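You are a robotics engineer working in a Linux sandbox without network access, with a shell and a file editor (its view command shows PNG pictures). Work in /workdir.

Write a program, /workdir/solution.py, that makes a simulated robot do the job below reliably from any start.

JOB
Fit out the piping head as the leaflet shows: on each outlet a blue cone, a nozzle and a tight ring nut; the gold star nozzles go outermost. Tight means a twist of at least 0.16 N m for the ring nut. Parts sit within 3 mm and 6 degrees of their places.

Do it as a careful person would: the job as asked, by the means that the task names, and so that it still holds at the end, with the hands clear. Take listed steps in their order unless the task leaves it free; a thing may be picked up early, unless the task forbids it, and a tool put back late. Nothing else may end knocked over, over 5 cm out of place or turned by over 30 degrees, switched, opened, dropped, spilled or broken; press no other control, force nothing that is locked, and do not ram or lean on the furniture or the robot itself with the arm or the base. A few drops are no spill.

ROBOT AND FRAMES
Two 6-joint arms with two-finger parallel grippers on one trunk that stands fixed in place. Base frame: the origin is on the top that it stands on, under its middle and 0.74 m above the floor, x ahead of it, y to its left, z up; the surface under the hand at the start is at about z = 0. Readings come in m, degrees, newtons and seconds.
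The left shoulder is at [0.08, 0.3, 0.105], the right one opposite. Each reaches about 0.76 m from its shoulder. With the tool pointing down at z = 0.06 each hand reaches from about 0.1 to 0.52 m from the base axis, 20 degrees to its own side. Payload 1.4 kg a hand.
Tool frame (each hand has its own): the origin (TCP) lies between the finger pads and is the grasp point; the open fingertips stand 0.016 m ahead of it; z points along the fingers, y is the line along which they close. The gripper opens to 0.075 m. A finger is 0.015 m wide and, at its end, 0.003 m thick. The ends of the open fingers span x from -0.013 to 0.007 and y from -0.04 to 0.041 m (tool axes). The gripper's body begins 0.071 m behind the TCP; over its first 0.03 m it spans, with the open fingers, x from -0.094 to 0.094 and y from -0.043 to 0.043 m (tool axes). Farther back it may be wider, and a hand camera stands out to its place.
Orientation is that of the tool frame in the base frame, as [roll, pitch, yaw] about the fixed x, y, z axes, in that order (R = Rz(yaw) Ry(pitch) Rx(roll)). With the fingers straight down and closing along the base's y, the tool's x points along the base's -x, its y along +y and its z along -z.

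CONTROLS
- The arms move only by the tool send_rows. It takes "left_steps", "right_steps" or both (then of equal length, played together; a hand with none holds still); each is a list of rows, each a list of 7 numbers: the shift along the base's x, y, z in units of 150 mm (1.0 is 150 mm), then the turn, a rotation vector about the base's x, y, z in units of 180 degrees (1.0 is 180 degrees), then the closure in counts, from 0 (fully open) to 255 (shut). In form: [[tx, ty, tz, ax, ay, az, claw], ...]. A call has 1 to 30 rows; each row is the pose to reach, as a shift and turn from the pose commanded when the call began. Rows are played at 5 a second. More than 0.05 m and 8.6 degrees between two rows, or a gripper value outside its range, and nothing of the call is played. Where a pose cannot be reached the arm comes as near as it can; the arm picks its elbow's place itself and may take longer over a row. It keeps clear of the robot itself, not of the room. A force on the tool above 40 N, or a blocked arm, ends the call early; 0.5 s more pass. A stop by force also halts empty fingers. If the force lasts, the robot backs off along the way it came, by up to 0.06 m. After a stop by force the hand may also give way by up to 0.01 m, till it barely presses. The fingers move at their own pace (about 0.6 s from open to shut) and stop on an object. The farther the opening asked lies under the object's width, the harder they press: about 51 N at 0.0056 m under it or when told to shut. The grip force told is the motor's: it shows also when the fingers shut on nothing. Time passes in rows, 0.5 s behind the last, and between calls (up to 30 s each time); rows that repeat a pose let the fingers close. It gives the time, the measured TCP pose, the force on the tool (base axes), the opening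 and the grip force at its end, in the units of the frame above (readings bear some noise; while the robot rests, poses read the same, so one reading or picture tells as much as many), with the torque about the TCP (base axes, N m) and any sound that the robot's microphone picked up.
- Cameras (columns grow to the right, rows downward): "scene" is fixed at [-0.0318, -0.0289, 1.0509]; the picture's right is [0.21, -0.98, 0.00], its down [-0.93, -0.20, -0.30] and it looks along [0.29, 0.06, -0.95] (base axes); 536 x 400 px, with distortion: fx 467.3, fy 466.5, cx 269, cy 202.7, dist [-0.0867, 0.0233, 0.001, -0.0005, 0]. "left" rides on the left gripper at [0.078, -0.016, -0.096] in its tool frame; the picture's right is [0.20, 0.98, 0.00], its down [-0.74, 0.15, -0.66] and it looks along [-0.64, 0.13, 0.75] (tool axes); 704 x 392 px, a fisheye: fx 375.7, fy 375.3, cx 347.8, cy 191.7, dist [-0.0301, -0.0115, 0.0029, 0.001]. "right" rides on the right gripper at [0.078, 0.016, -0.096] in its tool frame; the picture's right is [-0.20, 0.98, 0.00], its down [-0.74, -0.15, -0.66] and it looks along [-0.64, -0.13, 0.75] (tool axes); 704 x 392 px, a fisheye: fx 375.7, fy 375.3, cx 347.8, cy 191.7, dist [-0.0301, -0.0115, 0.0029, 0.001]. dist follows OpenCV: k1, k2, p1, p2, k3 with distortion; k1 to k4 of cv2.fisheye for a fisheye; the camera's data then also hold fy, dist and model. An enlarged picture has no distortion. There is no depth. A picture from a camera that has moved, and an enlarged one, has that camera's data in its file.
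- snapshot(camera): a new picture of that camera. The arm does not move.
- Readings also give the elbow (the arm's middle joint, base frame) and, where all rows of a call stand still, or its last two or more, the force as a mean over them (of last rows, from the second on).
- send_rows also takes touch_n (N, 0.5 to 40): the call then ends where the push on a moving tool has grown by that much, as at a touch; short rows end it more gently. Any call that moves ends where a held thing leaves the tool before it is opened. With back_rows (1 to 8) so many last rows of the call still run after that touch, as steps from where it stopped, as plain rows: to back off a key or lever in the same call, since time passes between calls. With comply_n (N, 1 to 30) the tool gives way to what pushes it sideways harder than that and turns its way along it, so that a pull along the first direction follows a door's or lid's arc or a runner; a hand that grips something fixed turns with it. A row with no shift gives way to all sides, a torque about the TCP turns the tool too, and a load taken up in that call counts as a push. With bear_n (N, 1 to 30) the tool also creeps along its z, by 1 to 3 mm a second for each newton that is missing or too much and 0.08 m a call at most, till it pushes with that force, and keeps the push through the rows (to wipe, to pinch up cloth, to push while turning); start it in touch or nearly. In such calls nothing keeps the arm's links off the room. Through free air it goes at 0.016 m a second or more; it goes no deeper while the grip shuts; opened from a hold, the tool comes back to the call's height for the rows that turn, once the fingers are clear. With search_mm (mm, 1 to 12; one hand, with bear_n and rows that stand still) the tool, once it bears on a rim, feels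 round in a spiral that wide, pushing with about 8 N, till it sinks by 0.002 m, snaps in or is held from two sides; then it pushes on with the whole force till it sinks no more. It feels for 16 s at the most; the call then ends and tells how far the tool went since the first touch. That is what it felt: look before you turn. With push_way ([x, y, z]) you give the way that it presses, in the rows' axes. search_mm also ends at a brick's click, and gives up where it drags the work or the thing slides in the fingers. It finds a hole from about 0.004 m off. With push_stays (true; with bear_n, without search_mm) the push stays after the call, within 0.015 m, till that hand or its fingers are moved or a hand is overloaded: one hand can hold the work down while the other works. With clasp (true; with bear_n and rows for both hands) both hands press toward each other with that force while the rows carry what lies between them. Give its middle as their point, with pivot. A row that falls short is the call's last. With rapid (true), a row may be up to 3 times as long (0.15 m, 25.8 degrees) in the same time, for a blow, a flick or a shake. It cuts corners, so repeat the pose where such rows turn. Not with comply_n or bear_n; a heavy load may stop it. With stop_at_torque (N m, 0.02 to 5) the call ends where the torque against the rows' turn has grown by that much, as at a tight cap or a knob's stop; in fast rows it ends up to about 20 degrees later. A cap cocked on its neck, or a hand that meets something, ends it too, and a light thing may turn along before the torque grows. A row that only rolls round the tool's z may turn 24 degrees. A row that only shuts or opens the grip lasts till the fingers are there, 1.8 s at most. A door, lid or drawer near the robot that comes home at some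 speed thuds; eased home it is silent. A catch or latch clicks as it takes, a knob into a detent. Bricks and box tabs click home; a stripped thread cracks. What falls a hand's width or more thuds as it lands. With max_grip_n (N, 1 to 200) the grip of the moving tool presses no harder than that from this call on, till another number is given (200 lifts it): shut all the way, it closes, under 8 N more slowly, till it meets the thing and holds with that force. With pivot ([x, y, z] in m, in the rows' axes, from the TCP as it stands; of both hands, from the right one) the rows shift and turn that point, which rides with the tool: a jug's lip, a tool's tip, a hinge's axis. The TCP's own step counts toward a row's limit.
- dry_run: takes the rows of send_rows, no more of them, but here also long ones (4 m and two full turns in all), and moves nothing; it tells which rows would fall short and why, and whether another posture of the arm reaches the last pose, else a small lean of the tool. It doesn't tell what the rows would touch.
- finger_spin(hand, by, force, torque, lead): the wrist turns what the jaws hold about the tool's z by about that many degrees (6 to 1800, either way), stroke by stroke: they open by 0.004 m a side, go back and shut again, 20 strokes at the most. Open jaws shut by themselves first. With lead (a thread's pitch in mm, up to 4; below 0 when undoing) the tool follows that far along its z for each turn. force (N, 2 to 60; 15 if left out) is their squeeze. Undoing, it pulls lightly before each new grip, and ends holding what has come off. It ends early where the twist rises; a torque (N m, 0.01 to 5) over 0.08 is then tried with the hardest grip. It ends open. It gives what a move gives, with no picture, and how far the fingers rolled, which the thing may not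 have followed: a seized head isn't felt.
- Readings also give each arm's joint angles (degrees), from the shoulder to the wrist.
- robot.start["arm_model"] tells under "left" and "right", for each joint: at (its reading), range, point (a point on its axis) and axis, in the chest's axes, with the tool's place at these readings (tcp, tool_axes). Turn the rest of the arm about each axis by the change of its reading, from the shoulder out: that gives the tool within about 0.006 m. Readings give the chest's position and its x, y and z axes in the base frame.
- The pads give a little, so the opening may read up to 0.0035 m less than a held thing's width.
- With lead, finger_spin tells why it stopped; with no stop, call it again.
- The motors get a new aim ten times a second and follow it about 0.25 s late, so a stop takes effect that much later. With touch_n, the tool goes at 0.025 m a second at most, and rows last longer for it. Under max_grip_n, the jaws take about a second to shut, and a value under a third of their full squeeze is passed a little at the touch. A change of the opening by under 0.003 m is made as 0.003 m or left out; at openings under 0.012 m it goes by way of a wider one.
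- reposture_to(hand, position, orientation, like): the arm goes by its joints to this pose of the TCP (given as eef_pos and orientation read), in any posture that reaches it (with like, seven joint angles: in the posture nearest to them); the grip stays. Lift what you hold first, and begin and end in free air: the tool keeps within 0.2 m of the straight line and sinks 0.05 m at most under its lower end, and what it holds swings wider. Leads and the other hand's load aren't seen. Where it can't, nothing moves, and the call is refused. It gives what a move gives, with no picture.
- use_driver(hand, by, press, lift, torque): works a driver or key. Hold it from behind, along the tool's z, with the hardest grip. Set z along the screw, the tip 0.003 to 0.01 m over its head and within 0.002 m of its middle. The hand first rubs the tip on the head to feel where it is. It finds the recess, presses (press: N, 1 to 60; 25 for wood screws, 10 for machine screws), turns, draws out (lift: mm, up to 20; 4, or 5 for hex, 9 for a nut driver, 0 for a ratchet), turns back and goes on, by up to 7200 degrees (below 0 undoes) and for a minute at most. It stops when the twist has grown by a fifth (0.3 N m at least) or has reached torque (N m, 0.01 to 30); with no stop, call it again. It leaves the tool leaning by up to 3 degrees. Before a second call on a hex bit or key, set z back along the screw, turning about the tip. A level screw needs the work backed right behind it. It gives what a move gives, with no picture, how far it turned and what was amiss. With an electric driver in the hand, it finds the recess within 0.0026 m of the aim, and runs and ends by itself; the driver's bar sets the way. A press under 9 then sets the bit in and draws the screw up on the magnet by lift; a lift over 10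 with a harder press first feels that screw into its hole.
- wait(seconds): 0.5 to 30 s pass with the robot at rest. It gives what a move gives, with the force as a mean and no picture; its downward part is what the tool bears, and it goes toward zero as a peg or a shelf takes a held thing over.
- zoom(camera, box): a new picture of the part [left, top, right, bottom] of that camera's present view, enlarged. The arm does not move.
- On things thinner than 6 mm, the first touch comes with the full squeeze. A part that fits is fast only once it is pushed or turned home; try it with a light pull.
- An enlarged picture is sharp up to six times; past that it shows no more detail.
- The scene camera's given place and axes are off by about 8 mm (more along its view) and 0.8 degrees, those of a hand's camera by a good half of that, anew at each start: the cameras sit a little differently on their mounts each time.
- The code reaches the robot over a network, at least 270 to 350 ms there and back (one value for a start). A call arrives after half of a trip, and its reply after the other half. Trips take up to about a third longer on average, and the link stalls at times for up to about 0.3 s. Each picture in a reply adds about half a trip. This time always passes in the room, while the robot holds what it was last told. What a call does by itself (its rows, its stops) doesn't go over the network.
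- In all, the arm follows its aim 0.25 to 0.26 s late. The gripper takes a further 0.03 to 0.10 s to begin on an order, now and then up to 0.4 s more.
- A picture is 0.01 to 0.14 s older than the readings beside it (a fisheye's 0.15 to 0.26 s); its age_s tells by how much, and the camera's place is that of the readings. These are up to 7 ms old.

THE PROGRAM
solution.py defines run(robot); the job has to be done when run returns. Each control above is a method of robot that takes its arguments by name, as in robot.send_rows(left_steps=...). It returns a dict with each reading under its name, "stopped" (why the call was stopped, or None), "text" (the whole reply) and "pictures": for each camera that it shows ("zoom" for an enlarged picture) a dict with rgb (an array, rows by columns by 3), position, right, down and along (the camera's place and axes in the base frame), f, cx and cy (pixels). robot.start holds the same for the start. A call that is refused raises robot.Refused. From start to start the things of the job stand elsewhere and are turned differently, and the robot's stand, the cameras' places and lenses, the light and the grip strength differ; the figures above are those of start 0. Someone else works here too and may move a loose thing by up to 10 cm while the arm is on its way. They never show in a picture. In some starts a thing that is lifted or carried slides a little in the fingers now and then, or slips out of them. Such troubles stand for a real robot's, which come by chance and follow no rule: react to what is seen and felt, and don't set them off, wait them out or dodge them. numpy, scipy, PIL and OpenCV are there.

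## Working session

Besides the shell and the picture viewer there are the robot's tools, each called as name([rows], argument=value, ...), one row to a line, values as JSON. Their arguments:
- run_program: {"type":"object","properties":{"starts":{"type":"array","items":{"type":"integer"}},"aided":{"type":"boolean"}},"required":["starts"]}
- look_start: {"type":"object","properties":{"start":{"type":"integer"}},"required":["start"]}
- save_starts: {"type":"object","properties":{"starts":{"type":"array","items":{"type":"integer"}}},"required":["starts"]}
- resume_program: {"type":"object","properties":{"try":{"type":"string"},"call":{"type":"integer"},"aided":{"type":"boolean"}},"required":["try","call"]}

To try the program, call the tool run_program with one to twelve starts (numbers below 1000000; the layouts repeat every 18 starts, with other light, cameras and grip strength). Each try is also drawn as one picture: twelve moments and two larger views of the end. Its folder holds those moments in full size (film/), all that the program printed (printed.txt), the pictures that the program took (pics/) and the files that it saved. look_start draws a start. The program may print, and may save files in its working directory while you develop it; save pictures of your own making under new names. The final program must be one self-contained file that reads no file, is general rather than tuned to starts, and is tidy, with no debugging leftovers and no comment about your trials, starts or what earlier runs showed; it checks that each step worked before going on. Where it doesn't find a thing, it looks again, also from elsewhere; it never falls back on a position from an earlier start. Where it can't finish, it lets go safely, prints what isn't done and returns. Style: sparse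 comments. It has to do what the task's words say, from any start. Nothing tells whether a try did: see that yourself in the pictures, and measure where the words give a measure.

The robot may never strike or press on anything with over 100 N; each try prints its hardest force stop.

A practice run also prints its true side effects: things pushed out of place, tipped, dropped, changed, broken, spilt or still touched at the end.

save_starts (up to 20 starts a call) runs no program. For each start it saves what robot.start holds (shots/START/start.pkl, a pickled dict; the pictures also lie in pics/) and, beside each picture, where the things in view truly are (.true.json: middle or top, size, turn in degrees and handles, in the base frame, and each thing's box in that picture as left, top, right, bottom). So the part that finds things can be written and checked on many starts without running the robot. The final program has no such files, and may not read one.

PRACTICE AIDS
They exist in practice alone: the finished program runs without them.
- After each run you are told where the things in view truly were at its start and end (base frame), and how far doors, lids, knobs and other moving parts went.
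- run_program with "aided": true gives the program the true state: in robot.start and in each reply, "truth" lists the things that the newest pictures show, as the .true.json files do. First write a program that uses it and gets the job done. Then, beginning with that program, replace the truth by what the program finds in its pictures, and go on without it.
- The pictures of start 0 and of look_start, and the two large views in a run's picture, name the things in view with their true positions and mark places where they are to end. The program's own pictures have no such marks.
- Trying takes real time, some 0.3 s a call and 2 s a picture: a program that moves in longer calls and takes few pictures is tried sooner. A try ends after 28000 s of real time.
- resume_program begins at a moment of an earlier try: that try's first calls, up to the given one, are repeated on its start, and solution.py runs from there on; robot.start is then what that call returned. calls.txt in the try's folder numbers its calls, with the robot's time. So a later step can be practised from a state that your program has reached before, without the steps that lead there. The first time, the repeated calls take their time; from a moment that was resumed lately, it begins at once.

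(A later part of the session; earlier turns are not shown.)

```bash
cd /workdir && cat src/c_arm.py
```

```text
# ---------------------------------------------------------------- arms

class Setback(Exception):
    """A step went wrong in a way that calls for a new look and another try."""


def camera_pose(picture):
    U, _, V = np.linalg.svd(np.array([picture["right"], picture["down"], picture["along"]]).T)
    return pose(U @ V, picture["position"])


def hand_spheres(opening, camera_side):
    """The gripper as spheres (x, y, z, radius) in the tool frame."""
    spheres = [(x, y, -92, 21) for x in (-10, -46, -84) for y in (-28, 0, 28)]
    spheres += [(-44, 0, -125, 33), (-44, 0, -166, 42), (-85, 0, -115, 20), (86, 16 * camera_side, -106, 20),
                (55, 11 * camera_side, -118, 9), (25, 6 * camera_side, -122, 9)]
    for z, back, radius in ((14.5, -4.5, 1.7), (7, -12, 2.4), (-2, -20, 3.1), (-14, -31, 4.5), (-28, -43, 6.5),
                            (-44, -57, 9), (-63, -76, 12.5), (-80, -86, 14.5)):
        spheres += [(x, s * (opening / MM / 2 + radius), z, radius)
                    for x in np.linspace(6.5 - radius, back, 4) for s in (1, -1)]
    return np.array(spheres) * MM


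class Arm:
    """One arm. Its joints are: azimuth, shoulder, elbow, wrist pitch, wrist sway and roll."""

    WIDEST = 75 * MM
    FRICTION = np.array([0.5, 1.3, 1.25, 1.35, 1.15, 0.95]) * DEG
    # Expected errors of: joint zeros, joint gains, wrist sag, stand, camera place and camera axes.
    SPREAD = np.r_[np.array([1, 1.5, 2, 3, 2.5, 2.5] + [0.6] * 6 + [0.8]) * DEG, [2 * MM] * 3, [5 * MM] * 3,
                   [0.6 * DEG] * 3]

    def __init__(self, robot, side):
        self.robot, self.side, self.state = robot, side, robot.start
        model = robot.start["arm_model"][side]
        moving = [i for i, (low, high) in enumerate(model["range"]) if high > low]
        chest = np.array(robot.start["chest position"])
        points, axes = np.array(model["point"])[moving] + chest, np.array(model["axis"])[moving]
        tool = pose(np.array(model["tool_axes"]).T, model["tcp"] + chest)
        wrist = points[4] + axes[4] * ((points[5] - points[4]) @ axes[4])
        self.base = np.r_[points[0, :2], points[1, 2]]
        self.outward = np.sign(self.base[1])
        self.links = norm(np.diff([self.base, *points[1:4], wrist], axis=0), axis=1)
        self.wrist = carry(inverse(tool), wrist)
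        self.home = self.solve(tool)
        heading = about(2, self.home[0])
        own_axes = [UP, *[heading[:, 1]] * 3, (heading @ about(1, self.home[1:4].sum()))[:, 0], tool[:3, 2]]
        travel = (np.array(model["range"]) - np.array(model["at"])[:, None])[moving] * DEG
        self.limits = np.sort(self.home[:, None] + np.sign((axes * own_axes).sum(1))[:, None] * travel, axis=1).T
        self.lens = robot.start["pictures"][side]
        self.mount = inverse(self.reading()) @ camera_pose(self.lens)
        self.bias = np.zeros(len(self.SPREAD))
        self.drag = np.array([self.FRICTION] * 2)
        self.aim = self.q
        self.claw = 0
        self.load = None
        self.held = None

    def chain(self, q):
        """The tool's pose and the places of the joints, by the nominal model."""
        heading = about(2, q[..., 0])
        pitches = np.cumsum(q[..., 1:4], axis=-1)
        joints = [self.base + self.links[0] * heading[..., 0]]
        for i in range(3):
            R = heading @ about(1, pitches[..., i])
            joints.append(joints[-1] + self.links[i + 1] * R[..., 2])
        R = R @ about(0, q[..., 4]) @ about(2, q[..., 5])
        return pose(R, joints[-1] - R @ self.wrist), np.stack(joints, axis=-2)

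    def solve(self, T):
        wrist = T[..., :3, 3] + T[..., :3, :3] @ self.wrist - self.base
        azimuth = np.arctan2(wrist[..., 1], wrist[..., 0])
        R = about(2, -azimuth) @ T[..., :3, :3]
        pitch = (np.arctan2(R[..., 0, 2], R[..., 2, 2]) + 1) % (2 * np.pi) - 1
        offset, upper, fore, last = self.links
        out = np.hypot(wrist[..., 0], wrist[..., 1]) - offset - last * np.sin(pitch)
        up = wrist[..., 2] - last * np.cos(pitch)
        with np.errstate(invalid="ignore"):
            elbow = np.arccos((out ** 2 + up ** 2 - upper ** 2 - fore ** 2) / (2 * upper * fore))
        shoulder = np.arctan2(out, up) - np.arctan2(fore * np.sin(elbow), upper + fore * np.cos(elbow))
        return np.stack([azimuth, shoulder, elbow, pitch - shoulder - elbow, -np.arcsin(np.clip(R[..., 1, 2], -1, 1)),
                         np.arctan2(R[..., 1, 0], R[..., 1, 1])], axis=-1)

    def joint_errors(self, q, bias):
        errors = bias[:6] + bias[6:12] * (q - self.home * [0, 1, 1, 1, 0, 0])
        errors[..., 3] += bias[12] * np.sin(q[..., 1:4].sum(-1))
        return errors

    def tool(self, q=None, bias=None):
        """The tool's true pose at these joint readings, as far as it is known."""
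        q, bias = self.q if q is None else q, self.bias if bias is None else bias
        return pose(np.eye(3), bias[13:16]) @ self.chain(q + self.joint_errors(q, bias))[0]

    def camera_mount(self, bias):
        return pose(turn(bias[19:22]) @ self.mount[:3, :3], self.mount[:3, 3] + bias[16:19])

    def align_camera(self, tips):
        """Puts the camera where its rays to the fingertips meet them."""
        rays = tips @ self.mount[:3, :3].T
        off_ray = np.eye(3) - rays[:, :, None] * rays[:, None]
        eye = np.linalg.solve(off_ray.sum(0), np.einsum("nij,nj->i", off_ray, FINGERTIPS))
        self.bias[16:19] = eye - self.mount[:3, 3]

    def camera(self, q, bias=None):
        bias = self.bias if bias is None else bias
        return self.tool(q, bias) @ self.camera_mount(bias)

    def joints_for(self, T):
        """The joint readings at which the tool truly has this pose; NaN where it is out of reach."""
        true = self.solve(pose(np.eye(3), -self.bias[13:16]) @ T)
        q = true
        for _ in range(3):
            q = true - self.joint_errors(q, self.bias)
        return q

    def slack(self, q):
        """The angle left to the nearest joint limit or to a stretched elbow."""
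        room = np.minimum(q - self.limits[0], self.limits[1] - q).min(-1)
        return np.nan_to_num(np.minimum(room, (q[..., 2] - 8 * DEG) / 2), nan=-1.0)

    def spheres(self, opening):
        return hand_spheres(opening, np.sign(self.mount[1, 3]))

    def reading(self):
        R = Rotation.from_euler("xyz", self.state[self.side + "_orientation"], degrees=True).as_matrix()
        return pose(R, self.state[self.side + "_eef_pos"])

    @property
    def q(self):
        return self.solve(self.reading())

    @property
    def opening(self):
        return self.state[self.side + "_grip_width"]

    @property
    def empty(self):
        return self.opening < 6 * MM

    def rows(self, path):
        start = self.chain(self.aim)[0]
        return [[*map(float, (T[:3, 3] - start[:3, 3]) / 0.15),
                 *map(float, turn_of(T[:3, :3] @ start[:3, :3].T) / np.pi), self.claw]
                for T in self.chain(np.array(path))[0]]

    def line(self, start, end, pace=1.0):
        """A straight joint path, cut into rows."""
        T = self.chain(np.linspace(start, end, 9))[0]
        shift = norm(np.diff(T[:, :3, 3], axis=0), axis=1).max() / 0.04
        twist = norm(turn_of(T[1:, :3, :3] @ T[:-1, :3, :3].transpose(0, 2, 1)), axis=1).max() / (7.5 * DEG)
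        return list(np.linspace(start, end, int(8 * max(shift, twist) / pace) + 2)[1:])

    def path(self, postures, pace=1.0):
        path = [self.aim]
        for q in postures:
            path += self.line(path[-1], q, pace)
        return path[1:]

    def allowed(self, postures):
        """Whether the robot itself would go through these postures."""
        path = self.path(postures)
        reply = self.robot.dry_run(**{self.side + "_steps": self.rows(path[::-(len(path) // 30 + 1)][::-1])})
        if "would fall short" in reply["text"]: dbg("dry", reply["text"][:300])  #dbg
        return "would fall short" not in reply["text"]

    def play(self, path, **options):
        path = np.clip(path, self.limits[0] + 0.3 * DEG, self.limits[1] - 0.3 * DEG)
        for first in range(0, len(path), 30):
            rows = path[first:first + 30]
            try:
                self.state = self.robot.send_rows(**{self.side + "_steps": self.rows(rows)}, **options)
            except self.robot.Refused as refusal:
                raise Setback(f"a move of the {self.side} arm was refused: {refusal}") from refusal
            self.aim = rows[-1]
            trace(self)  #dbg
            stop = self.state["stopped"]
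            if stop or np.abs(self.aim - self.q)[:5].max() > 8 * DEG:
                self.aim = self.q
                if "stop_at_torque" in options and "torque" in str(stop):
                    return
                raise Setback(f"the {self.side} arm stopped: {stop or 'it fell behind its aim'}")
            if self.load and self.empty:
                raise Setback(f"the {self.load.kind} is no longer in the {self.side} hand")

    def wiggle(self, drift=0):
        """A fading wiggle of the aim, which frees the joints from their friction."""
        sizes = np.repeat(np.linspace(1.3, 0.7, 6) * (-1) ** np.arange(6), 2)
        centres = np.linspace(self.aim, self.aim + drift, len(sizes))
        self.play([*(centres + sizes[:, None] * self.FRICTION * [1, 1, -1, 1, 1, 1]), centres[-1]], rapid=True)

    def settle(self, trust=0.6):
        """Lets the joints come to their aim, and notes where that is."""
        self.wiggle()
        self.aim = self.aim + trust * (self.q - self.aim)

    def press(self, by):
        """Leans lightly on what the held part touches, while wiggling it home."""
        self.play([self.q], rapid=True)
        self.wiggle(np.nan_to_num(self.joints_for(shifted(self.tool(), by)) - self.q))

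    def sweep(self, path, **options):
        """Plays a smooth path, with each aim set ahead by the joint's friction."""
        way = np.clip(np.diff(np.vstack([self.q, path]), axis=0) / (0.15 * DEG), -1, 1)
        self.play(path + 0.9 * way * self.FRICTION, rapid=True, **options)

    def nudge(self, move):
        """Turns the joints by these small angles, with each aim set ahead by the joint's friction."""
        q, way = self.q, np.sign(move)
        sense = (way > 0).astype(int), np.arange(6)
        share = np.minimum(0.5 + np.abs(move) / DEG, 1)
        lead = np.where(way, way * share * self.drag[sense], 0.3 * (self.aim - q))
        self.play([step + lead for step in self.line(q, q + move, 0.2)], rapid=True)
        short = way * (move - (self.q - q))
        stuck = (way != 0) & (short > 0.7 * np.abs(move))
        self.drag[sense] += 0.5 * np.clip(short, -0.6 * DEG, 0.6 * DEG) + 0.15 * stuck * self.FRICTION
        self.drag = np.clip(self.drag, 0.5 * self.FRICTION, 2.2 * self.FRICTION)

    def servo(self, T, within=0.8 * MM, tries=6):
        """Brings the fingertips to a nearby pose. A joint stays still if moving it would scatter more than it mends."""
        goal = self.joints_for(T)
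        if self.slack(goal) < -1.5 * DEG:
            raise Setback(f"the {self.side} arm cannot reach there")
        near = self.tool(goal + 1e-3 * np.eye(6))
        tip = np.array([0, 0, TIP + 5 * MM, 1])
        J = np.c_[((near - T) @ tip)[:, :3] * [1, 1, 0.7], 0.04 * turn_of(near[:, :3, :3] @ T[:3, :3].T)].T / 1e-3
        subsets = (np.arange(1, 64)[:, None] >> np.arange(6)) & 1
        solvers = np.linalg.pinv(J * subsets[:, None], rcond=1e-6) * subsets[..., None]
        scatter = subsets @ (norm(J, axis=0) * 0.1 * self.FRICTION) ** 2
        misses = []  #dbg
        for _ in range(tries):
            error = J @ (goal - self.q)
            misses.append(norm(error) / MM)  #dbg
            if norm(error) < within:
                break
            moves = solvers @ error
            self.nudge(moves[np.argmin(((error - moves @ J.T) ** 2).sum(1) + scatter)])
        dbg("  servo", np.array(misses), ((self.tool() - T) @ tip)[:3] / MM, (self.q - goal) / DEG, self.drag.ravel() / DEG)  #dbg

    def glide(self, T, step=15 * MM, within=0.8 * MM, tries=6):
        """Goes to a pose along a straight line, with corrections on the way."""
        way = T[:3, 3] - self.tool()[:3, 3]
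        count = int(norm(way) / step) + 1
        for left in range(count - 1, 0, -1):
            self.servo(shifted(T, -way * left / count), max(within, 3 * MM), min(tries, 2))
        self.servo(T, within, tries)

    def open(self, width=WIDEST):
        self.load = self.held = None
        self.claw = int(round(255 * (1 - min(width / self.WIDEST, 1))))
        self.play([self.aim])

    def shut(self, force):
        self.claw = 255
        self.play([self.aim] * 4, max_grip_n=force)

    def view(self, picture=None, q=None):
        """What a picture of this hand shows; with no picture, what one would show from a posture."""
        if picture is None:
            picture = self.lens
        else:
            q = self.solve(camera_pose(picture) @ inverse(self.mount))
        return View(picture, self.camera(q), Fingers(self.tool(q), self.opening), (self, q))

    def snapshot(self):
        return self.view(self.robot.snapshot(camera=self.side)["pictures"][self.side])

    def close_up(self, points, margin):
        wide, points = self.view(q=self.q), np.atleast_2d(points)
        pixels = wide.project(points)
        half = np.ptp(pixels, axis=0).max() / 2 + margin * wide.scale(points.mean(0))
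        half = min(max(half, 45), wide.size.min() / 2 - 1)
        centre = np.clip((pixels.min(0) + pixels.max(0)) / 2, half, wide.size - half)
        box = [int(v) for v in (*(centre - half), *(centre + half))]
        return self.view(self.robot.zoom(camera=self.side, box=box)["pictures"]["zoom"])
```

```bash
cd /workdir && cat src/d_world.py src/e_look.py
```

```text
# ---------------------------------------------------------------- what is where

# Each thing's bulk as cylinders: radius, bottom and top in mm.
BULK = {"cone": ((9, 0, 10), (15, 10, 13), (11.5, 13, 29)), "nut": ((22, 0, 18),),
        "plain": ((15, 0, 2), (12.5, 2, 18), (10, 18, 32), (8, 32, 45)),
        "star": ((15, 0, 2), (12.5, 2, 18), (10.5, 18, 32), (8.5, 32, 45)),
        "outlet": ((17, -13, 0),), "holder": ((13.5, 0, 11),)}
BOARD_SIZE = np.array([0.30, 0.78])
STOCK = {"cone": 4, "star": 2, "plain": 2, "nut": 4, "holder": 4}
NOZZLES = ("star", "plain", "plain", "star")


def outside(excess):
    """The distance to a box, from how far a point lies beyond each pair of its faces."""
    return norm(np.maximum(excess, 0), axis=-1) + np.minimum(excess.max(-1), 0)


def from_segment(points, a, b):
    t = np.clip(((points - a) * (b - a)).sum(-1) / ((b - a) ** 2).sum(-1), 0, 1)
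    return norm(points - a - t[..., None] * (b - a), axis=-1)


def from_part(points, kind, place):
    height = (points - place.foot) @ place.axis
    out = norm(points - place.foot - height[..., None] * place.axis, axis=-1)
    return np.min([outside(np.stack([out - r * MM, np.maximum(low * MM - height, height - high * MM)], axis=-1))
                   for r, low, high in BULK[kind]], axis=0)


class Sighting:
    """A fit, kept in the camera's frame so that it can be placed anew as the arm's model improves."""

    def __init__(self, fit):
        self.arm, self.q = fit.view.source
        self.kind, self.local, self.quality, self.pixels = fit.kind, fit.local, fit.quality, fit.pixels
        self.middle = fit.local.at(SHAPES[fit.kind].middle)
        distance, doubt = norm(self.middle), 1 / fit.share ** 2
        sideways = 0.6 * MM + doubt * 0.3 * distance / fit.view.focal[0]
        depth = 0.6 * MM + doubt * distance * (0.002 + 8 / fit.pixels ** 2)
        sight = unit(self.middle)
        self.whiten = np.array([*across(sight), sight]) / np.array([[sideways], [sideways], [depth]])
        self.tilt = (0.4 + doubt * 900 / fit.pixels ** 2) * DEG

    @property
    def place(self):
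        return self.local.moved(self.arm.camera(self.q))


class Thing:
    def __init__(self, kind, place, sightings=()):
        self.kind, self.place, self.sightings = kind, place, list(sightings)

    @property
    def middle(self):
        return self.place.at(SHAPES[self.kind].middle)

    @property
    def evidence(self):
        return sum(s.quality - 0.35 for s in self.sightings)


class Outlet(Thing):
    def __init__(self, nozzle):
        super().__init__("outlet", None)
        self.wanted, self.filled = ("cone", nozzle, "nut"), 0
        self.turned, self.tight = 0.0, False

    @property
    def next(self):
        return self.wanted[self.filled]

    def stack(self):
        """The parts on the outlet, each at its seat."""
        return [(kind, self.place.raised(SEAT[kind])) for kind in self.wanted[:self.filled]]


class World:
    """The things on the bench. Each sighting of them also serves to find the errors of the arms."""

    def __init__(self, arms):
        self.arms = arms
        self.things, self.outlets, self.records = [], [], []
        self.tips, self.misses = {}, []
        self.board = self.head = None

    def loose(self, *kinds):
        return [t for t in self.things if t.kind in kinds]

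    def footing(self, thing):
        """The height of the ground on which a thing stands upright; NaN if that is in doubt."""
        if thing.kind == "outlet" or thing.place.axis[2] < 0.97:
            return np.nan
        if self.board is None:
            return np.nan if thing.kind == "cone" else BOARD_TOP
        beyond = outside(np.abs(carry(inverse(self.board), thing.place.foot)[:2]) - BOARD_SIZE / 2)
        ground = BOARD_TOP * (beyond < 0)
        return ground if abs(beyond) > 8 * MM and abs(thing.place.foot[2] - ground) < 7 * MM else np.nan

    def calibrate(self):
        records = self.records + [t for t in self.things + self.outlets if t.sightings]
        seen = [s for t in records for s in t.sightings]
        if not seen:
            return
        owner = np.repeat(np.arange(len(records)), [len(t.sightings) for t in records])
        q, middles, axes, whiten, tilts = (np.array(column) for column in zip(
            *[(s.q, s.middle, s.local.axis, s.whiten, s.tilt) for s in seen]))
        by_arm = [np.array([s.arm is arm for s in seen]) for arm in self.arms]
        heights = np.array([self.footing(t) + SHAPES[t.kind].middle for t in records])
        standing, heights = np.isfinite(heights), np.nan_to_num(heights)
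        trust = [np.ones(len(seen)), np.ones(len(seen)), standing * 1.0]

        def total(values):
            sums = np.zeros((len(records),) + values.shape[1:])
            np.add.at(sums, owner, values)
            return sums

        def misfit(x):
            biases = x.reshape(2, -1) * Arm.SPREAD
            T = np.zeros((len(seen), 4, 4))
            for arm, bias, its in zip(self.arms, biases, by_arm):
                T[its] = arm.camera(q[its], bias)
            R = T[:, :3, :3]
            points = np.einsum("nij,nj->ni", R, middles) + T[:, :3, 3]
            directions = np.einsum("nij,nj->ni", R, axes)
            W = whiten @ R.transpose(0, 2, 1)
            weight = trust[0][:, None, None] * W.transpose(0, 2, 1) @ W
            level = trust[2] / (0.7 * MM) ** 2
            centres = np.linalg.solve(total(weight) + level[:, None, None] * np.outer(UP, UP),
                                      total(weight @ points[..., None]) + np.outer(level * heights, UP)[..., None])
            centres = centres[..., 0]
            mean_axes = unit(total(directions * (trust[1] / tilts ** 2)[:, None]))
            expected = np.where(standing[:, None], UP, mean_axes)
            groups = [np.einsum("nij,nj->ni", W, points - centres[owner]),
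                      (directions - expected[owner]) / tilts[:, None],
                      (standing * (centres[:, 2] - heights))[:, None] / (0.7 * MM)]
            tips = [(unit(carry(inverse(arm.camera_mount(bias)), FINGERTIPS)) - self.tips[arm]).ravel() / 0.001
                    for arm, bias in zip(self.arms, biases) if arm in self.tips]
            flat = np.concatenate([x, *tips, *((g * np.sqrt(w)[:, None]).ravel() for g, w in zip(groups, trust))])
            return flat, groups, centres, expected

        x = np.concatenate([arm.bias / Arm.SPREAD for arm in self.arms])
        for width in (8, 4, 2.5, 2.5):
            for _ in range(3):
                trust = [1 / (1 + (g ** 2).sum(1) / width ** 2) for g in misfit(x)[1]]
                trust[2] *= standing
            r = misfit(x)[0]
            J = np.array([(misfit(x + 1e-3 * e)[0] - r) / 1e-3 for e in np.eye(len(x))]).T
            x = x - np.linalg.solve(J.T @ J, J.T @ r)
        for arm, bias in zip(self.arms, x.reshape(2, -1) * Arm.SPREAD):
            arm.bias = bias
        for thing, centre, axis in zip(records, *misfit(x)[2:]):
            thing.place = Place(centre - SHAPES[thing.kind].middle * axis, axis)
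        if self.outlets:
            feet = np.array([o.place.foot for o in self.outlets])
            along = unit(feet[-1] - feet[0])
            side = unit(cross(sum(o.place.axis * sum(s.tilt ** -2 for s in o.sightings) for o in self.outlets), along))
            self.head = pose(np.array([along, side, cross(along, side)]).T, feet.mean(0))

    def assign(self, sighting, things, within):
        """The thing that a sighting shows, if any. Its depth counts less than its direction."""
        to_camera = inverse(sighting.arm.camera(sighting.q))
        sight = unit(sighting.middle)

        def gap(thing):
            offset = carry(to_camera, thing.middle) - sighting.middle
            return norm(offset - 0.6 * (offset @ sight) * sight)

        return min((t for t in things if t.kind == sighting.kind and gap(t) < within), key=gap, default=None)

    def group(self, sightings, within):
        things = []
        for s in sorted(sightings, key=lambda s: -s.pixels * s.quality):
            thing = self.assign(s, [t for t in things if all(o.q is not s.q for o in t.sightings)], within)
            if thing:
                thing.sightings.append(s)
            else:
                things.append(Thing(s.kind, s.place, [s]))
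        return things

    def take_in(self, fits):
        """Adds the parts that were not known to be there."""
        for fit in fits:
            known = self.things + [Thing(*part) for o in self.outlets for part in o.stack()]
            missed = sum(kind == fit.kind and norm(place - fit.middle) < 12 * MM for kind, place in self.misses)
            if missed < 2 and not self.assign(Sighting(fit), known, 14 * MM) and self.from_things(fit.middle[None]) > 0:
                dbg("  new", fit.kind, fit.middle / MM, fit.place.axis, fit.quality)  #dbg
                self.things.append(Thing(fit.kind, fit.place, [Sighting(fit)]))

    def remove(self, thing):
        self.displace(thing, thing.place)
        self.things.remove(thing)

    def displace(self, thing, place):
        """Notes that a thing is no longer where it was seen."""
        if thing.sightings:
            self.records.append(Thing(thing.kind, thing.place, thing.sightings))
        thing.place, thing.sightings = place, []

    def observe(self, thing, fit):
        """Takes in a close look; gives the thing's place as seen from the hand's present posture."""
        if norm(fit.middle - thing.middle) > 9 * MM or angle(fit.place.axis, thing.place.axis) > 9 * DEG:
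            dbg("  moved", thing.kind, (fit.middle - thing.middle) / MM)  #dbg
            self.displace(thing, fit.place)
        sighting = Sighting(fit)
        thing.sightings.append(sighting)
        self.calibrate()
        return sighting.place

    def find_head(self, found):
        """Picks the four evenly spaced outlets from among those seen; tells whether there are such."""
        best, chosen = 0, []
        for a, b in itertools.combinations(sorted(found, key=lambda t: -t.middle[1]), 2):
            if abs(norm(a.middle - b.middle) - 3 * OUTLET_GAP) < 15 * MM:
                spots = np.linspace(a.middle, b.middle, 4)
                row = [min(found, key=lambda t: norm(t.middle - spot)) for spot in spots]
                evidence = sum(t.evidence for t in row)
                if max(norm(t.middle - spot) for t, spot in zip(row, spots)) < 12 * MM and evidence > best:
                    best, chosen = evidence, row
        if chosen and not self.outlets:
            self.outlets = [Outlet(nozzle) for nozzle in NOZZLES]
        for outlet, seen in zip(self.outlets, chosen):
            self.displace(outlet, seen.place)
            outlet.sightings = seen.sightings
        return bool(chosen)

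    def find_board(self, views):
        """Lays the board's rectangle over the ground that has the colour of wood."""
        cell = 4 * MM
        grid = np.stack([*np.meshgrid(np.arange(0, 0.6, cell), np.arange(-0.64, 0.64, cell), indexing="ij")], axis=-1)
        points = np.c_[grid.reshape(-1, 2), np.full(grid[..., 0].size, BOARD_TOP / 2)]
        votes, counts = np.zeros(len(points)), np.zeros(len(points))
        for arm in self.arms:
            cells, warmth = [], []
            for view in (v for v in views if v.source[0] is arm):
                now = arm.view(q=view.source[1])
                seen = np.flatnonzero(now.shows(points) & (unit(points - now.eye)[:, 2] < -0.5))
                u, v = np.round(now.project(points[seen])).astype(int).T
                rgb = view.rgb[v, u] + 1.0
                cells.append(seen[rgb[:, 0] > 90])
                warmth.append(np.clip(255 * (1 - rgb[:, 2] / rgb[:, 0]), 0, 255)[rgb[:, 0] > 90].astype(np.uint8))
            cells, warmth = np.concatenate(cells), np.concatenate(warmth)
            limit = cv2.threshold(warmth[None], 0, 1, cv2.THRESH_OTSU)[0]
            np.add.at(votes, cells, np.where(warmth > limit, 1, -1))
            np.add.at(counts, cells, 1)
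        wood = (votes / (counts + 0.5)).reshape(grid.shape[:2]).astype(np.float32)
        best = -np.inf
        for yaw in np.arange(-12, 12.1, 0.5) * DEG:
            R = about(2, yaw)
            offsets = (np.mgrid[-60:61, -110:111].transpose(1, 2, 0) * cell) @ R[:2, :2]
            plank = np.clip(0.5 - (np.abs(offsets) - BOARD_SIZE / 2).max(-1) / cell, 0, 1).astype(np.float32)
            score = cv2.filter2D(wood, -1, plank, borderType=cv2.BORDER_CONSTANT)
            if score.max() > best:
                best, self.board = score.max(), pose(R, np.r_[points[score.argmax(), :2], 0])

    def from_things(self, points, ignore=()):
        """The distance from each point to the head or the nearest part."""
        gaps = np.full(points.shape[:-1], 0.1)
        parts = [(t.kind, t.place) for t in self.things + self.outlets if t not in ignore]
        parts += [part for o in self.outlets if o not in ignore for part in o.stack()]
        for kind, place in parts:
            near = (np.abs(points[..., 0] - place.foot[0]) < 0.1) & (np.abs(points[..., 1] - place.foot[1]) < 0.1)
            gaps[near] = np.minimum(gaps[near], from_part(points[near], kind, place))
        if self.head is not None:
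            local = carry(inverse(self.head), points) / MM
            for middle, half in ((-30, (152, 32, 17)), (-45, (165, 42, 4))):
                gaps = np.minimum(gaps, outside(np.abs(local - [0, 0, middle]) - half) * MM)
        return gaps

    def from_furniture(self, points):
        """The distance to the table, the board and the leaflet that leans behind it."""
        if self.board is None:
            return np.minimum(points[..., 2] - 0.09, 0.8 * (0.43 + 0.7 * points[..., 2] - points[..., 0]))
        local = carry(inverse(self.board), points)
        board = outside(np.abs(local) - [*BOARD_SIZE / 2, BOARD_TOP])
        leaflet = 0.8 * (BOARD_SIZE[0] / 2 + 0.02 + 0.7 * local[..., 2] - local[..., 0])
        return np.minimum(np.minimum(board, leaflet), points[..., 2])

    def clearance(self, arm, q, opening, ignore=(), loaded=False):
        """The least gap between the arm and all else, for each of the postures."""
        q = np.atleast_2d(q)
        spheres = arm.spheres(opening)
        if loaded and arm.load:
            kind, place = arm.load.kind, arm.held
            ring = np.array([*across(place.axis), *-np.array(across(place.axis))])
            rims = [place.at(z * MM) + (r - 4) * MM * ring for r, low, high in BULK[kind] for z in (low + 3, high - 3)]
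            spheres = np.r_[spheres, np.c_[np.vstack(rims), np.full(4 * len(rims), 5 * MM)]]
        T, joints = arm.tool(q), arm.chain(q)[1]
        hand = spheres[:, :3] @ T[:, :3, :3].transpose(0, 2, 1) + T[:, None, :3, 3]
        forearm = joints[:, 1:2] + np.linspace(0, 1, 5)[:, None] * (joints[:, 2:3] - joints[:, 1:2])
        points = np.concatenate([hand, forearm], axis=1)
        radii = np.r_[spheres[:, 3] + 0.03 * norm(spheres[:, :3], axis=1), np.full(5, 0.05)]
        gaps = np.minimum(self.from_things(points, ignore), self.from_furniture(points))
        gaps = np.minimum(gaps, from_segment(points, 0 * UP, 0.08 * UP) - 0.065)
        gaps = np.minimum(gaps, from_segment(points, 0 * UP, UP) - 0.04)
        for each in self.arms:
            gaps = np.minimum(gaps, outside(np.abs(points - each.base * [1, 1, 0]) - [0.037, 0.1, 0.01]))
            gaps = np.minimum(gaps, from_segment(points, each.base * [1, 1, 0], each.base) - 0.04)
        own = np.minimum(from_segment(hand, joints[:, :1], joints[:, 1:2]) - 0.04,
                         norm(hand - joints[:, :1], axis=-1) - 0.05)
        return np.minimum((gaps - radii).min(1), (own - spheres[:, 3]).min(1))

    def route(self, arm, goal):
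        """Postures that take the arm to the goal, clear of everything."""
        start = arm.q
        ends = self.clearance(arm, [start, goal], arm.opening, loaded=True)
        rng = np.random.default_rng(0)

        def raised(q, by):
            return np.clip(q - by * np.array([0, 0.8, 0.2, 0, 0, 0]), arm.limits[0] + 0.07, arm.limits[1] - 0.07)

        options = [[]] + [[raised(start, by), raised(goal, by)] for by in np.array([6, 12, 20, 30]) * DEG]
        for _ in range(40):
            tucked = [np.r_[q[0], 0, 1.45, 1.2, 0, q[5]] + rng.normal(0, 0.15, 6) for q in (start, goal)]
            options.append([raised(q + rng.uniform(0.1, 1) * (t - q), 0) for q, t in zip((start, goal), tucked)])
        best = (-np.inf, None)
        for stops in options:
            postures = [start, *stops, goal]
            path = np.array([q for a, b in zip(postures, postures[1:]) for q in arm.line(a, b, 0.25)])
            places = arm.tool(np.array([start, *path]))[:, :3, 3]
            needed = np.min([np.full(len(path), 22 * MM), *(end - 2 * MM + 0.2 * norm(places[1:] - places[i], axis=1)
                                                            for end, i in zip(ends, (0, -1)))], axis=0)
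            spare = (self.clearance(arm, path, arm.opening, loaded=True) - needed).min()
            if spare > best[0]:
                best = (spare, postures[1:])
            if spare >= 0:
                break
        dbg("  route", len(best[1]), best[0] / MM, ends / MM)  #dbg
        if best[0] < -8 * MM:
            raise Setback(f"the {arm.side} arm has no free way")
        return best[1]


# ---------------------------------------------------------------- looking round

class Scout:
    """Moves the hand cameras over the bench to find the parts."""

    def __init__(self, world):
        self.world = world
        self.rng = np.random.default_rng(1)
        x, y = np.meshgrid(np.arange(0.02, 0.56, 0.03), np.arange(-0.6, 0.61, 0.03))
        spots = np.c_[x.ravel(), y.ravel(), np.full(x.size, 25 * MM)]
        stands = np.array([np.zeros(2), *(arm.base[:2] for arm in world.arms)])
        self.spots = spots[norm(spots[:, None, :2] - stands, axis=2).min(1) > 0.07]
        self.unseen = np.ones(len(self.spots))

    def park(self, arm):
        rest = np.r_[arm.outward * 70, 0, 85, 75, 0, 0] * DEG
        if np.abs(arm.q - rest).max() > 10 * DEG:
            arm.play(arm.path(self.world.route(arm, rest)))

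    def go(self, arm, goal):
        """Takes one arm to a posture, with the other out of its way."""
        for other in self.world.arms:
            if other is not arm:
                self.park(other)
        arm.play(arm.path(self.world.route(arm, goal), 0.7 if arm.load else 1.0))

    def vantage_points(self, arm):
        """Safe postures high over the bench, and how well each shows each of the spots."""
        low, high = np.array([-85, -20, 55, 55, -25, -105]) * DEG, np.array([50, 40, 130, 83, 25, 105]) * DEG
        q = self.rng.uniform(low, high, (2500, 6)) * [arm.outward, 1, 1, 1, 1, 1]
        T = arm.tool(q)
        q = q[(T[:, 2, 3] > 0.12) & (T[:, 2, 3] < 0.2) & (T[:, 2, 2] < -0.88)][:500]
        q = q[self.world.clearance(arm, q, Arm.WIDEST, loaded=True) > 20 * MM]
        spots, worth = self.spots, []
        for posture in q:
            view = arm.view(q=posture)
            sight = spots - view.eye
            seen = np.all([view.shows(spots + 25 * MM * side * view.T[:3, 0], 35) for side in (-1, 1)], axis=0)
            steep = np.clip((-unit(sight)[:, 2] - 0.5) / 0.2, 0, 1)
            worth.append(seen * steep * np.clip((0.42 - norm(sight, axis=1)) / 0.1, 0, 1))
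        return q, np.array(worth).reshape(len(q), len(spots))

    def tour(self, need, count):
        """Yields views that between them cover the spots in greatest need of a look."""
        need = np.array(need, float)
        choices = {arm: self.vantage_points(arm) for arm in self.world.arms}
        stops = []
        for _ in range(count):
            arm = max(choices, key=lambda a: (choices[a][1] @ need).max(initial=0))
            q, worth = choices[arm]
            if (worth @ need).max(initial=0) > 0:
                best = np.argmax(worth @ need)
                stops.append((arm, q[best]))
                need *= 1 - 0.85 * worth[best]
                self.unseen *= 1 - 0.5 * worth[best]
                worth[norm(q - q[best], axis=1) < 0.4] = 0
        for arm, q in sorted(stops, key=lambda stop: (stop[0] is not stops[0][0], stop[1][5])):
            self.go(arm, q)
            if arm.load:
                arm.play([arm.aim])
            else:
                arm.open()
            yield arm.snapshot()

    def survey(self):
        """Finds the head, the board and the parts, and the errors of the arms along with them."""
        world = self.world
        likely = (self.spots[:, 0] > 0.09) & (self.spots[:, 0] < 0.51) & (np.abs(self.spots[:, 1]) < 0.46)
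        views, sightings = [], []
        for count in (14, 10, 10):
            fresh = list(self.tour(likely + 0.1, count))
            views += fresh
            for arm in (arm for arm in world.arms if arm not in world.tips):
                world.tips[arm] = fingertips([v for v in views if v.source[0] is arm])
                arm.align_camera(world.tips[arm])
            for i, view in enumerate(fresh): view.index = i  #dbg
            for view in fresh:
                arm, q = view.source
                view.T, view.fingers = arm.camera(q), Fingers(arm.tool(q), Arm.WIDEST)
                fits = [fit for fit in detect(view) if plausible(fit)]
                show(view, fits, f"survey{view.index:02d}")  #dbg
                sightings += [Sighting(fit) for fit in fits]
                view.levels.clear()
            for within in (12, 20, 28, 14):
                world.things = world.group(sightings, within * MM)
                world.calibrate()
            world.things = [t for t in world.things if -8 * MM < t.middle[2] < 75 * MM]
            if world.find_head(world.loose("outlet")):
                break
        else:
            raise Setback("the piping head was not found")
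        world.things = [t for kind, count in STOCK.items()
                        for t in sorted(world.loose(kind), key=lambda t: -t.evidence)[:count]]
        world.calibrate()
        world.find_board(views)
        world.calibrate()
        for t in world.things + world.outlets: dbg(t.kind, t.middle / MM, t.place.axis / DEG, len(t.sightings), t.evidence)  #dbg
        dbg("board", world.board[:2, 3] / MM, world.board[1, 0] / DEG, "head", world.head[:3, 2] / DEG)  #dbg
        for arm in world.arms: dbg(arm.side, arm.bias[:13] / DEG, arm.bias[13:19] / MM, arm.bias[19:] / DEG)  #dbg

    def widening(self, places):
        """Yields views of ever more of the bench around these places."""
        for spread, count in ((0.07, 3), (0.15, 6), (0.4, 12), (2.0, 14)):
            yield from self.tour(sum((np.exp(-0.5 * (norm(self.spots[:, :2] - place[:2], axis=1) / spread) ** 2)
                                      for place in places), 0.01 * self.unseen), count)

    def seek(self, kind, count):
        """Looks round until so many loose parts of a kind are known; tells whether they are."""
        for view in self.widening([place for missed, place in self.world.misses if missed == kind][-1:]):
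            fits = [fit for fit in detect(view, STOCK) + detect(view, [kind], HEAD_RISE) + scan(view, kind)
                    if plausible(fit)]
            show(view, fits, "seek")  #dbg
            self.world.take_in(fits)
            if len(self.world.loose(kind)) >= count:
                return True
        return False

    def seek_head(self):
        """Finds the head anew, by its outlets or by what is on them."""
        world, sightings = self.world, []
        for view in self.widening([outlet.middle for outlet in world.outlets]):
            fits = [outlet_under(fit) for fit in detect(view, SEAT, HEAD_RISE)] + detect(view, ["outlet"])
            show(view, fits, "head")  #dbg
            sightings += [Sighting(fit) for fit in fits
                          if plausible(fit) and fit.place.foot[2] > 40 * MM and fit.place.axis[2] > 0.9]
            if world.find_head(world.group(sightings, 14 * MM)):
                world.calibrate()
                return
        raise Setback("the piping head was not found")


def outlet_under(fit):
    return Fit(fit.view, "outlet", fit.place.raised(-SEAT[fit.kind]), fit.quality, 0.6 * fit.share)


def plausible(fit):
    return fit.quality > 0.4 and on_bench(fit.middle) and -0.04 < fit.middle[2] < 0.11 and norm(fit.middle[:2]) > 0.06
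```

```bash
cd /workdir && cat src/f_plan.py src/z_dev.py
```

```text
# ---------------------------------------------------------------- choosing grasps

LEANS = np.arange(-180, 180, 6) * DEG
# At this lean the wrist is over the nut, and the backs of the fingers pass the next nozzle.
NUT_LEAN = 12 * DEG
JAWS = {"cone": 44 * MM, "plain": 42 * MM, "star": 42 * MM, "nut": 58 * MM}
# Over the outlet's top: where a part's foot comes to rest, where it begins to go on, and where it is clear.
STOPS = {"cone": (-10, 3, 15), "plain": (3, 22, 32), "star": (3, 22, 32), "nut": (-3, 8, 56)}
LIFT = 42 * MM
# The tilts at which a part can be let go on the board, each with the tilt at which it comes to rest.
RELEASES = {"cone": {0: 0, 14: 0, 55: 55, 66: 55, 110: 110}, "plain": {0: 0, 11: 0, 22: 0, 101: 101},
            "star": {0: 0, 11: 0, 22: 0, 100: 100}, "nut": {0: 0, 25: 0, 90: 90, 180: 180}}
REGRASP_COST = 5.0


def grip(kind, lean):
    """A part's place in the tool frame, when the hand leans toward its camera by this much from the part's axis."""
    corner = 5 * abs(np.cos(lean)) + 6 * abs(np.sin(lean))
    height = {"cone": 15 + corner if abs(lean) < 57 * DEG else 11.5,
              "nut": 9 + 1.4 * np.cos(lean) * (corner - 5)}.get(kind, 18)
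    return Place([0, 0, TIP - 5 * MM], [-np.sin(lean), 0, -np.cos(lean)]).raised(-height * MM)


def lifted(T, height, way=UP):
    """The tool drawn back by this much, as nearly along the given way as the jaws allow."""
    closing = T[..., :3, 1]
    return shifted(T, height * unit(way - (closing @ way)[..., None] * closing))


class Planner:
    """Picks the hand and the grasp, and where to set a part down if one grasp will not do."""

    def __init__(self, world):
        self.world = world
        self.failed = []

    def costs(self, arm, kind, frames, grips, ignore, lift=LIFT, way=UP):
        """The tool's pose and its awkwardness, for each frame of the part and each grip."""
        T = frames[..., None, :, :] @ np.array([inverse(held.frame([0, 1.0, 0])) for held in grips])
        costs = np.full(T.shape[:-2], np.inf)
        open_ = T[..., 2, 2] < -0.5
        poses = T[open_]
        q = arm.joints_for(np.array([lifted(poses, height, way) for height in (0, 10 * MM, lift)]))
        slack = arm.slack(q).min(0)
        reached = slack > 2 * DEG
        open_[open_] = reached
        if reached.any():
            gaps = np.array([self.world.clearance(arm, each, JAWS[kind], ignore) for each in q[:, reached]])
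            cost = (2 * (1 + poses[reached, 2, 2]) + 8 * poses[reached, 2, 1] ** 2 + 0.1 * q[0, reached, 5] ** 2
                    + 4 * np.exp(-slack[reached] / (4 * DEG)) + 2 * np.exp(-gaps / (4 * MM)).sum(0))
            costs[open_] = np.where(gaps.min(0) > -2 * MM, cost, np.inf)
        for other, where in self.failed:
            if other is arm:
                costs += 3 * ((norm(T[..., :3, 3] - where[:3, 3], axis=-1) < 0.025)
                              & ((T[..., :3, :3] * where[:3, :3]).sum((-1, -2)) > 2.7))
        return T, costs

    def round_about(self, arm, kind, place, grips, *more):
        """The same for a part at one place, from all sides."""
        frames = place.frame(cross(UP, place.axis) + [0, 1e-6, 0]) @ pose(about(2, np.arange(0, 360, 10) * DEG), 0 * UP)
        return self.costs(arm, kind, frames, grips, *more)

    def picks(self, arm, part):
        lowest = part.middle[2] - SHAPES[part.kind].rest_height(angle(part.place.axis, UP))
        sunk = max(0, BOARD_TOP * (lowest > BOARD_TOP / 2) - lowest)
        place = Place(part.place.foot + sunk * UP, part.place.axis)
        T, costs = self.round_about(arm, part.kind, place, [grip(part.kind, lean) for lean in LEANS], [part])
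        return shifted(T, -sunk * UP), costs

    def mounts(self, arm, outlet, kind, grips):
        rest, _, clear = np.array(STOPS[kind]) * MM
        place = Place(outlet.place.at(rest), self.world.head[:3, 2])
        return self.round_about(arm, kind, place, grips, [outlet], clear - rest, place.axis)

    def mount_costs(self, outlet):
        """What it costs each arm to put the next part on, at each lean."""
        best, scope = (NUT_LEAN, 13 * DEG) if outlet.next == "nut" else (0, 55 * DEG)
        usable = np.abs(LEANS - best) < scope
        costs = np.full((len(self.world.arms), len(LEANS)), np.inf)
        for row, arm in zip(costs, self.world.arms):
            grips = [grip(outlet.next, lean) for lean in LEANS[usable]]
            row[usable] = self.mounts(arm, outlet, outlet.next, grips)[1].min(0)
        return costs + 2.5 * ((LEANS - best) / scope) ** 2

    def resting_frames(self, kind, ignore):
        """Frames in which to let a part go, by tilt, free spot of the board, heading and side."""
        x, y = np.mgrid[-0.11:0.111:0.02, -0.34:0.341:0.02].reshape(2, -1)
        points = carry(self.world.board, np.c_[x, y, np.full(x.size, BOARD_TOP)])
        room = self.world.from_things(points + 8 * MM * UP, ignore)
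        spots = []
        for i in np.argsort(-room):
            if room[i] > min(35 * MM, 0.8 * room.max()) and all(norm(points[i] - spot) > 0.09 for spot in spots):
                spots.append(points[i])
        shape, tilts = SHAPES[kind], np.radians(list(RELEASES[kind]))
        heights = np.array([shape.rest_height(tilt) for tilt in tilts])
        R = (about(2, np.arange(0, 360, 30)[:, None] * DEG) @ about(1, tilts[:, None, None, None])
             @ about(2, np.array([0, np.pi])))
        middles = (np.array(spots) + heights[:, None, None] * UP)[:, :, None, None]
        return pose(R, middles - shape.middle * R[..., 2])

    def next_pair(self, outlets):
        """The part and the outlet to do next, from the matching that needs the least regrasping."""
        pairs = []
        for kind in sorted({outlet.next for outlet in outlets}):
            parts, targets = self.world.loose(kind), [outlet for outlet in outlets if outlet.next == kind]
            if parts:
                picks = np.array([[self.picks(arm, part)[1].min(0) for arm in self.world.arms] for part in parts])
                direct = (picks[:, None] + [self.mount_costs(outlet) for outlet in targets]).min((2, 3))
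                apart = np.array([[norm(part.middle - outlet.middle) for outlet in targets] for part in parts])
                detour = np.minimum(picks.min((1, 2)), 100)[:, None] + 2 * REGRASP_COST
                costs = np.minimum(direct, detour) + 2 * apart
                pairs += [(costs[i, j], parts[i], targets[j]) for i, j in zip(*linear_sum_assignment(costs))]
        return min(pairs, key=lambda pair: pair[0])[1:]

    def detours(self, part, mount):
        """For each arm and lean, the cost of going on by setting the part down, and the tool's pose for that."""
        frames = self.resting_frames(part.kind, [part])
        grips = [grip(part.kind, lean) for lean in LEANS]
        tables = [self.costs(arm, part.kind, frames, grips, [part]) for arm in self.world.arms]
        costs = np.stack([table for _, table in tables], axis=-2)
        tilts, rests = np.array(list(RELEASES[part.kind].items())).T
        ahead = mount
        for _ in range(4):
            lying = (costs + ahead).min((3, 4, 5))
            lying[tilts % 180 == 0] = lying[tilts % 180 == 0].min(2, keepdims=True)
            after = lying[np.searchsorted(tilts, rests)] + ((tilts - rests)[:, None, None] / 14) ** 2
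            total = (costs + after[..., None, None, None] + REGRASP_COST).reshape(-1, *mount.shape)
            ahead = np.minimum(mount, total.min(0))
        poses = tables[0][0].reshape(-1, len(LEANS), 4, 4)
        return total.min(0), poses[total.argmin(0), np.arange(len(LEANS))]

    def grasp(self, part, outlet):
        """The arm, its pose and grip, and the pose in which to set the part down if it cannot go on at once."""
        arms = self.world.arms
        poses, picks = (np.array(each) for each in zip(*(self.picks(arm, part) for arm in arms)))
        mount = self.mount_costs(outlet)
        detour, releases = np.full_like(mount, np.inf), None
        for _ in range(40):
            if releases is None and not (picks + mount[:, None]).min() < picks.min() + REGRASP_COST:
                detour, releases = self.detours(part, mount)
            total = picks + np.minimum(mount, detour)[:, None]
            side, spin, lean = np.unravel_index(total.argmin(), total.shape)
            if np.isinf(total.min()):
                break
            arm, T = arms[side], poses[side, spin, lean]
            dbg("plan", arm.side, "lean", LEANS[lean] / DEG, "pick", picks[side, spin, lean], "mount", mount[side, lean], "detour", detour[side, lean], arm.joints_for(T) / DEG)  #dbg
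            if self.reaches(arm, T):
                release = releases[side, lean] if detour[side, lean] < mount[side, lean] else None
                return arm, T, grip(part.kind, LEANS[lean]), release
            picks[side] += 1.5 * ((poses[side, ..., :3, :3] * T[:3, :3]).sum((-1, -2)) > 2.9)
            picks[side, spin, lean] = np.inf
        raise Setback(f"no way to grasp a {part.kind} was found")

    def reaches(self, arm, T):
        try:
            return arm.allowed(self.world.route(arm, arm.joints_for(lifted(T, LIFT))) + [arm.joints_for(T)])
        except Setback:
            return False

import time as _time, pickle as _pickle, traceback as _tb
np.set_printoptions(precision=1, suppress=True, linewidth=200)
_S = {"t": 0, "n": 0, "calls": 0, "truth": None, "rec": []}
def dbg(*a):
    with open("log.txt", "a") as f:
        print(f"[{_S['calls']} {_S['t']:.0f}s]", *[round(float(x), 2) if isinstance(x, (float, np.floating)) else x for x in a], file=f)
def trace(arm):
    r = arm.state
    skip = ("time", "left_", "right_", "chest", "left joints", "right joints")
    odd = [l for l in r["text"].split("\n") if not l.startswith(skip)]
    if odd or r["stopped"]: dbg("  !!", r["stopped"], odd)
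    _S["rec"].append((_S["calls"], arm.side, arm.aim.copy(), arm.q, r[arm.side + "_contact_force"], r[arm.side + "_torque"], arm.opening))
def show(view, fits, name, covers=()):
    im = view.rgb[:, :, ::-1].copy()
    for f in fits:
        if f is None: continue
        u = view.outline(SHAPES[f.kind], f.place, [c for c in covers if norm(c[1].foot - f.place.foot) > 1e-6], max(1e-3, 3 / view.scale(f.middle)))[1]
        for a in u: cv2.circle(im, (int(a[0] * 8), int(a[1] * 8)), 6, (0, 255, 0), -1, cv2.LINE_AA, 3)
        if len(u): cv2.putText(im, f"{f.kind[0]}{f.quality:.2f}", tuple((u.min(0) + [0, -2]).astype(int).tolist()), 0, 0.7, (0, 0, 255), 2)
    cv2.imwrite(f"d_{_S['calls']:04d}_{name}.jpg", im)
    if view.source: _pickle.dump((view.T, view.fingers.to_tool, view.source[0].opening, view.source[0].side, view.source[1], _S["n"], [f and (f.kind, f.place.foot, f.place.axis) for f in fits]), open(f"d_{_S['calls']:04d}_{name}.pkl", "wb"))
class _Robot:
    def __init__(self, robot): self._r = robot; self.start = robot.start; self.Refused = robot.Refused
    def __getattr__(self, name):
        def call(**kw):
            _S["calls"] += 1
            r = getattr(self._r, name)(**kw)
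            _S["t"] = r.get("time", _S["t"]); _S["truth"] = r.get("truth") or _S["truth"]; _S["n"] += len(r.get("pictures") or ())
            return r
        return call
def tru(point):
    T = [t for t in _S["truth"] or [] if norm(np.array(t["centre"]) - point) < 0.04 and "board" not in t["name"]]
    return [(t["name"], t["centre"], t["tilt"], t["yaw"]) for t in T]
RESUME = globals().get("RESUME")
def checkpoint(fitter):
    G = globals()
    class P(_pickle.Pickler):
        def persistent_id(s, o):
            if isinstance(o, type) and G.get(o.__name__) is o: return o.__name__
            if isinstance(o, _Robot): return "robot"
            if isinstance(o, np.ndarray) and o.dtype == np.uint8 and o.ndim == 3: return o.shape
    P(open(f"ck_{_S['calls']:04d}.pkl", "wb")).dump((_S["calls"], fitter))
def restore(robot, data=None):
    import io, base64, zlib
    class U(_pickle.Unpickler):
        def persistent_load(s, k): return robot if k == "robot" else np.zeros(k, np.uint8) if isinstance(k, tuple) else globals()[k]
    _S["calls"], fitter = U(io.BytesIO(data or zlib.decompress(base64.b85decode(RESUME)))).load()
    return fitter
_run = run
def run(robot):
    t = _time.time(); c = _time.process_time()
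    try: _run(_Robot(robot))
    except Exception: dbg(_tb.format_exc()); print(_tb.format_exc()[-600:])
    dbg("real", _time.time() - t, "cpu", _time.process_time() - c, "pics", _S["n"])
    _pickle.dump(_S["rec"], open("rec.pkl", "wb"))
```

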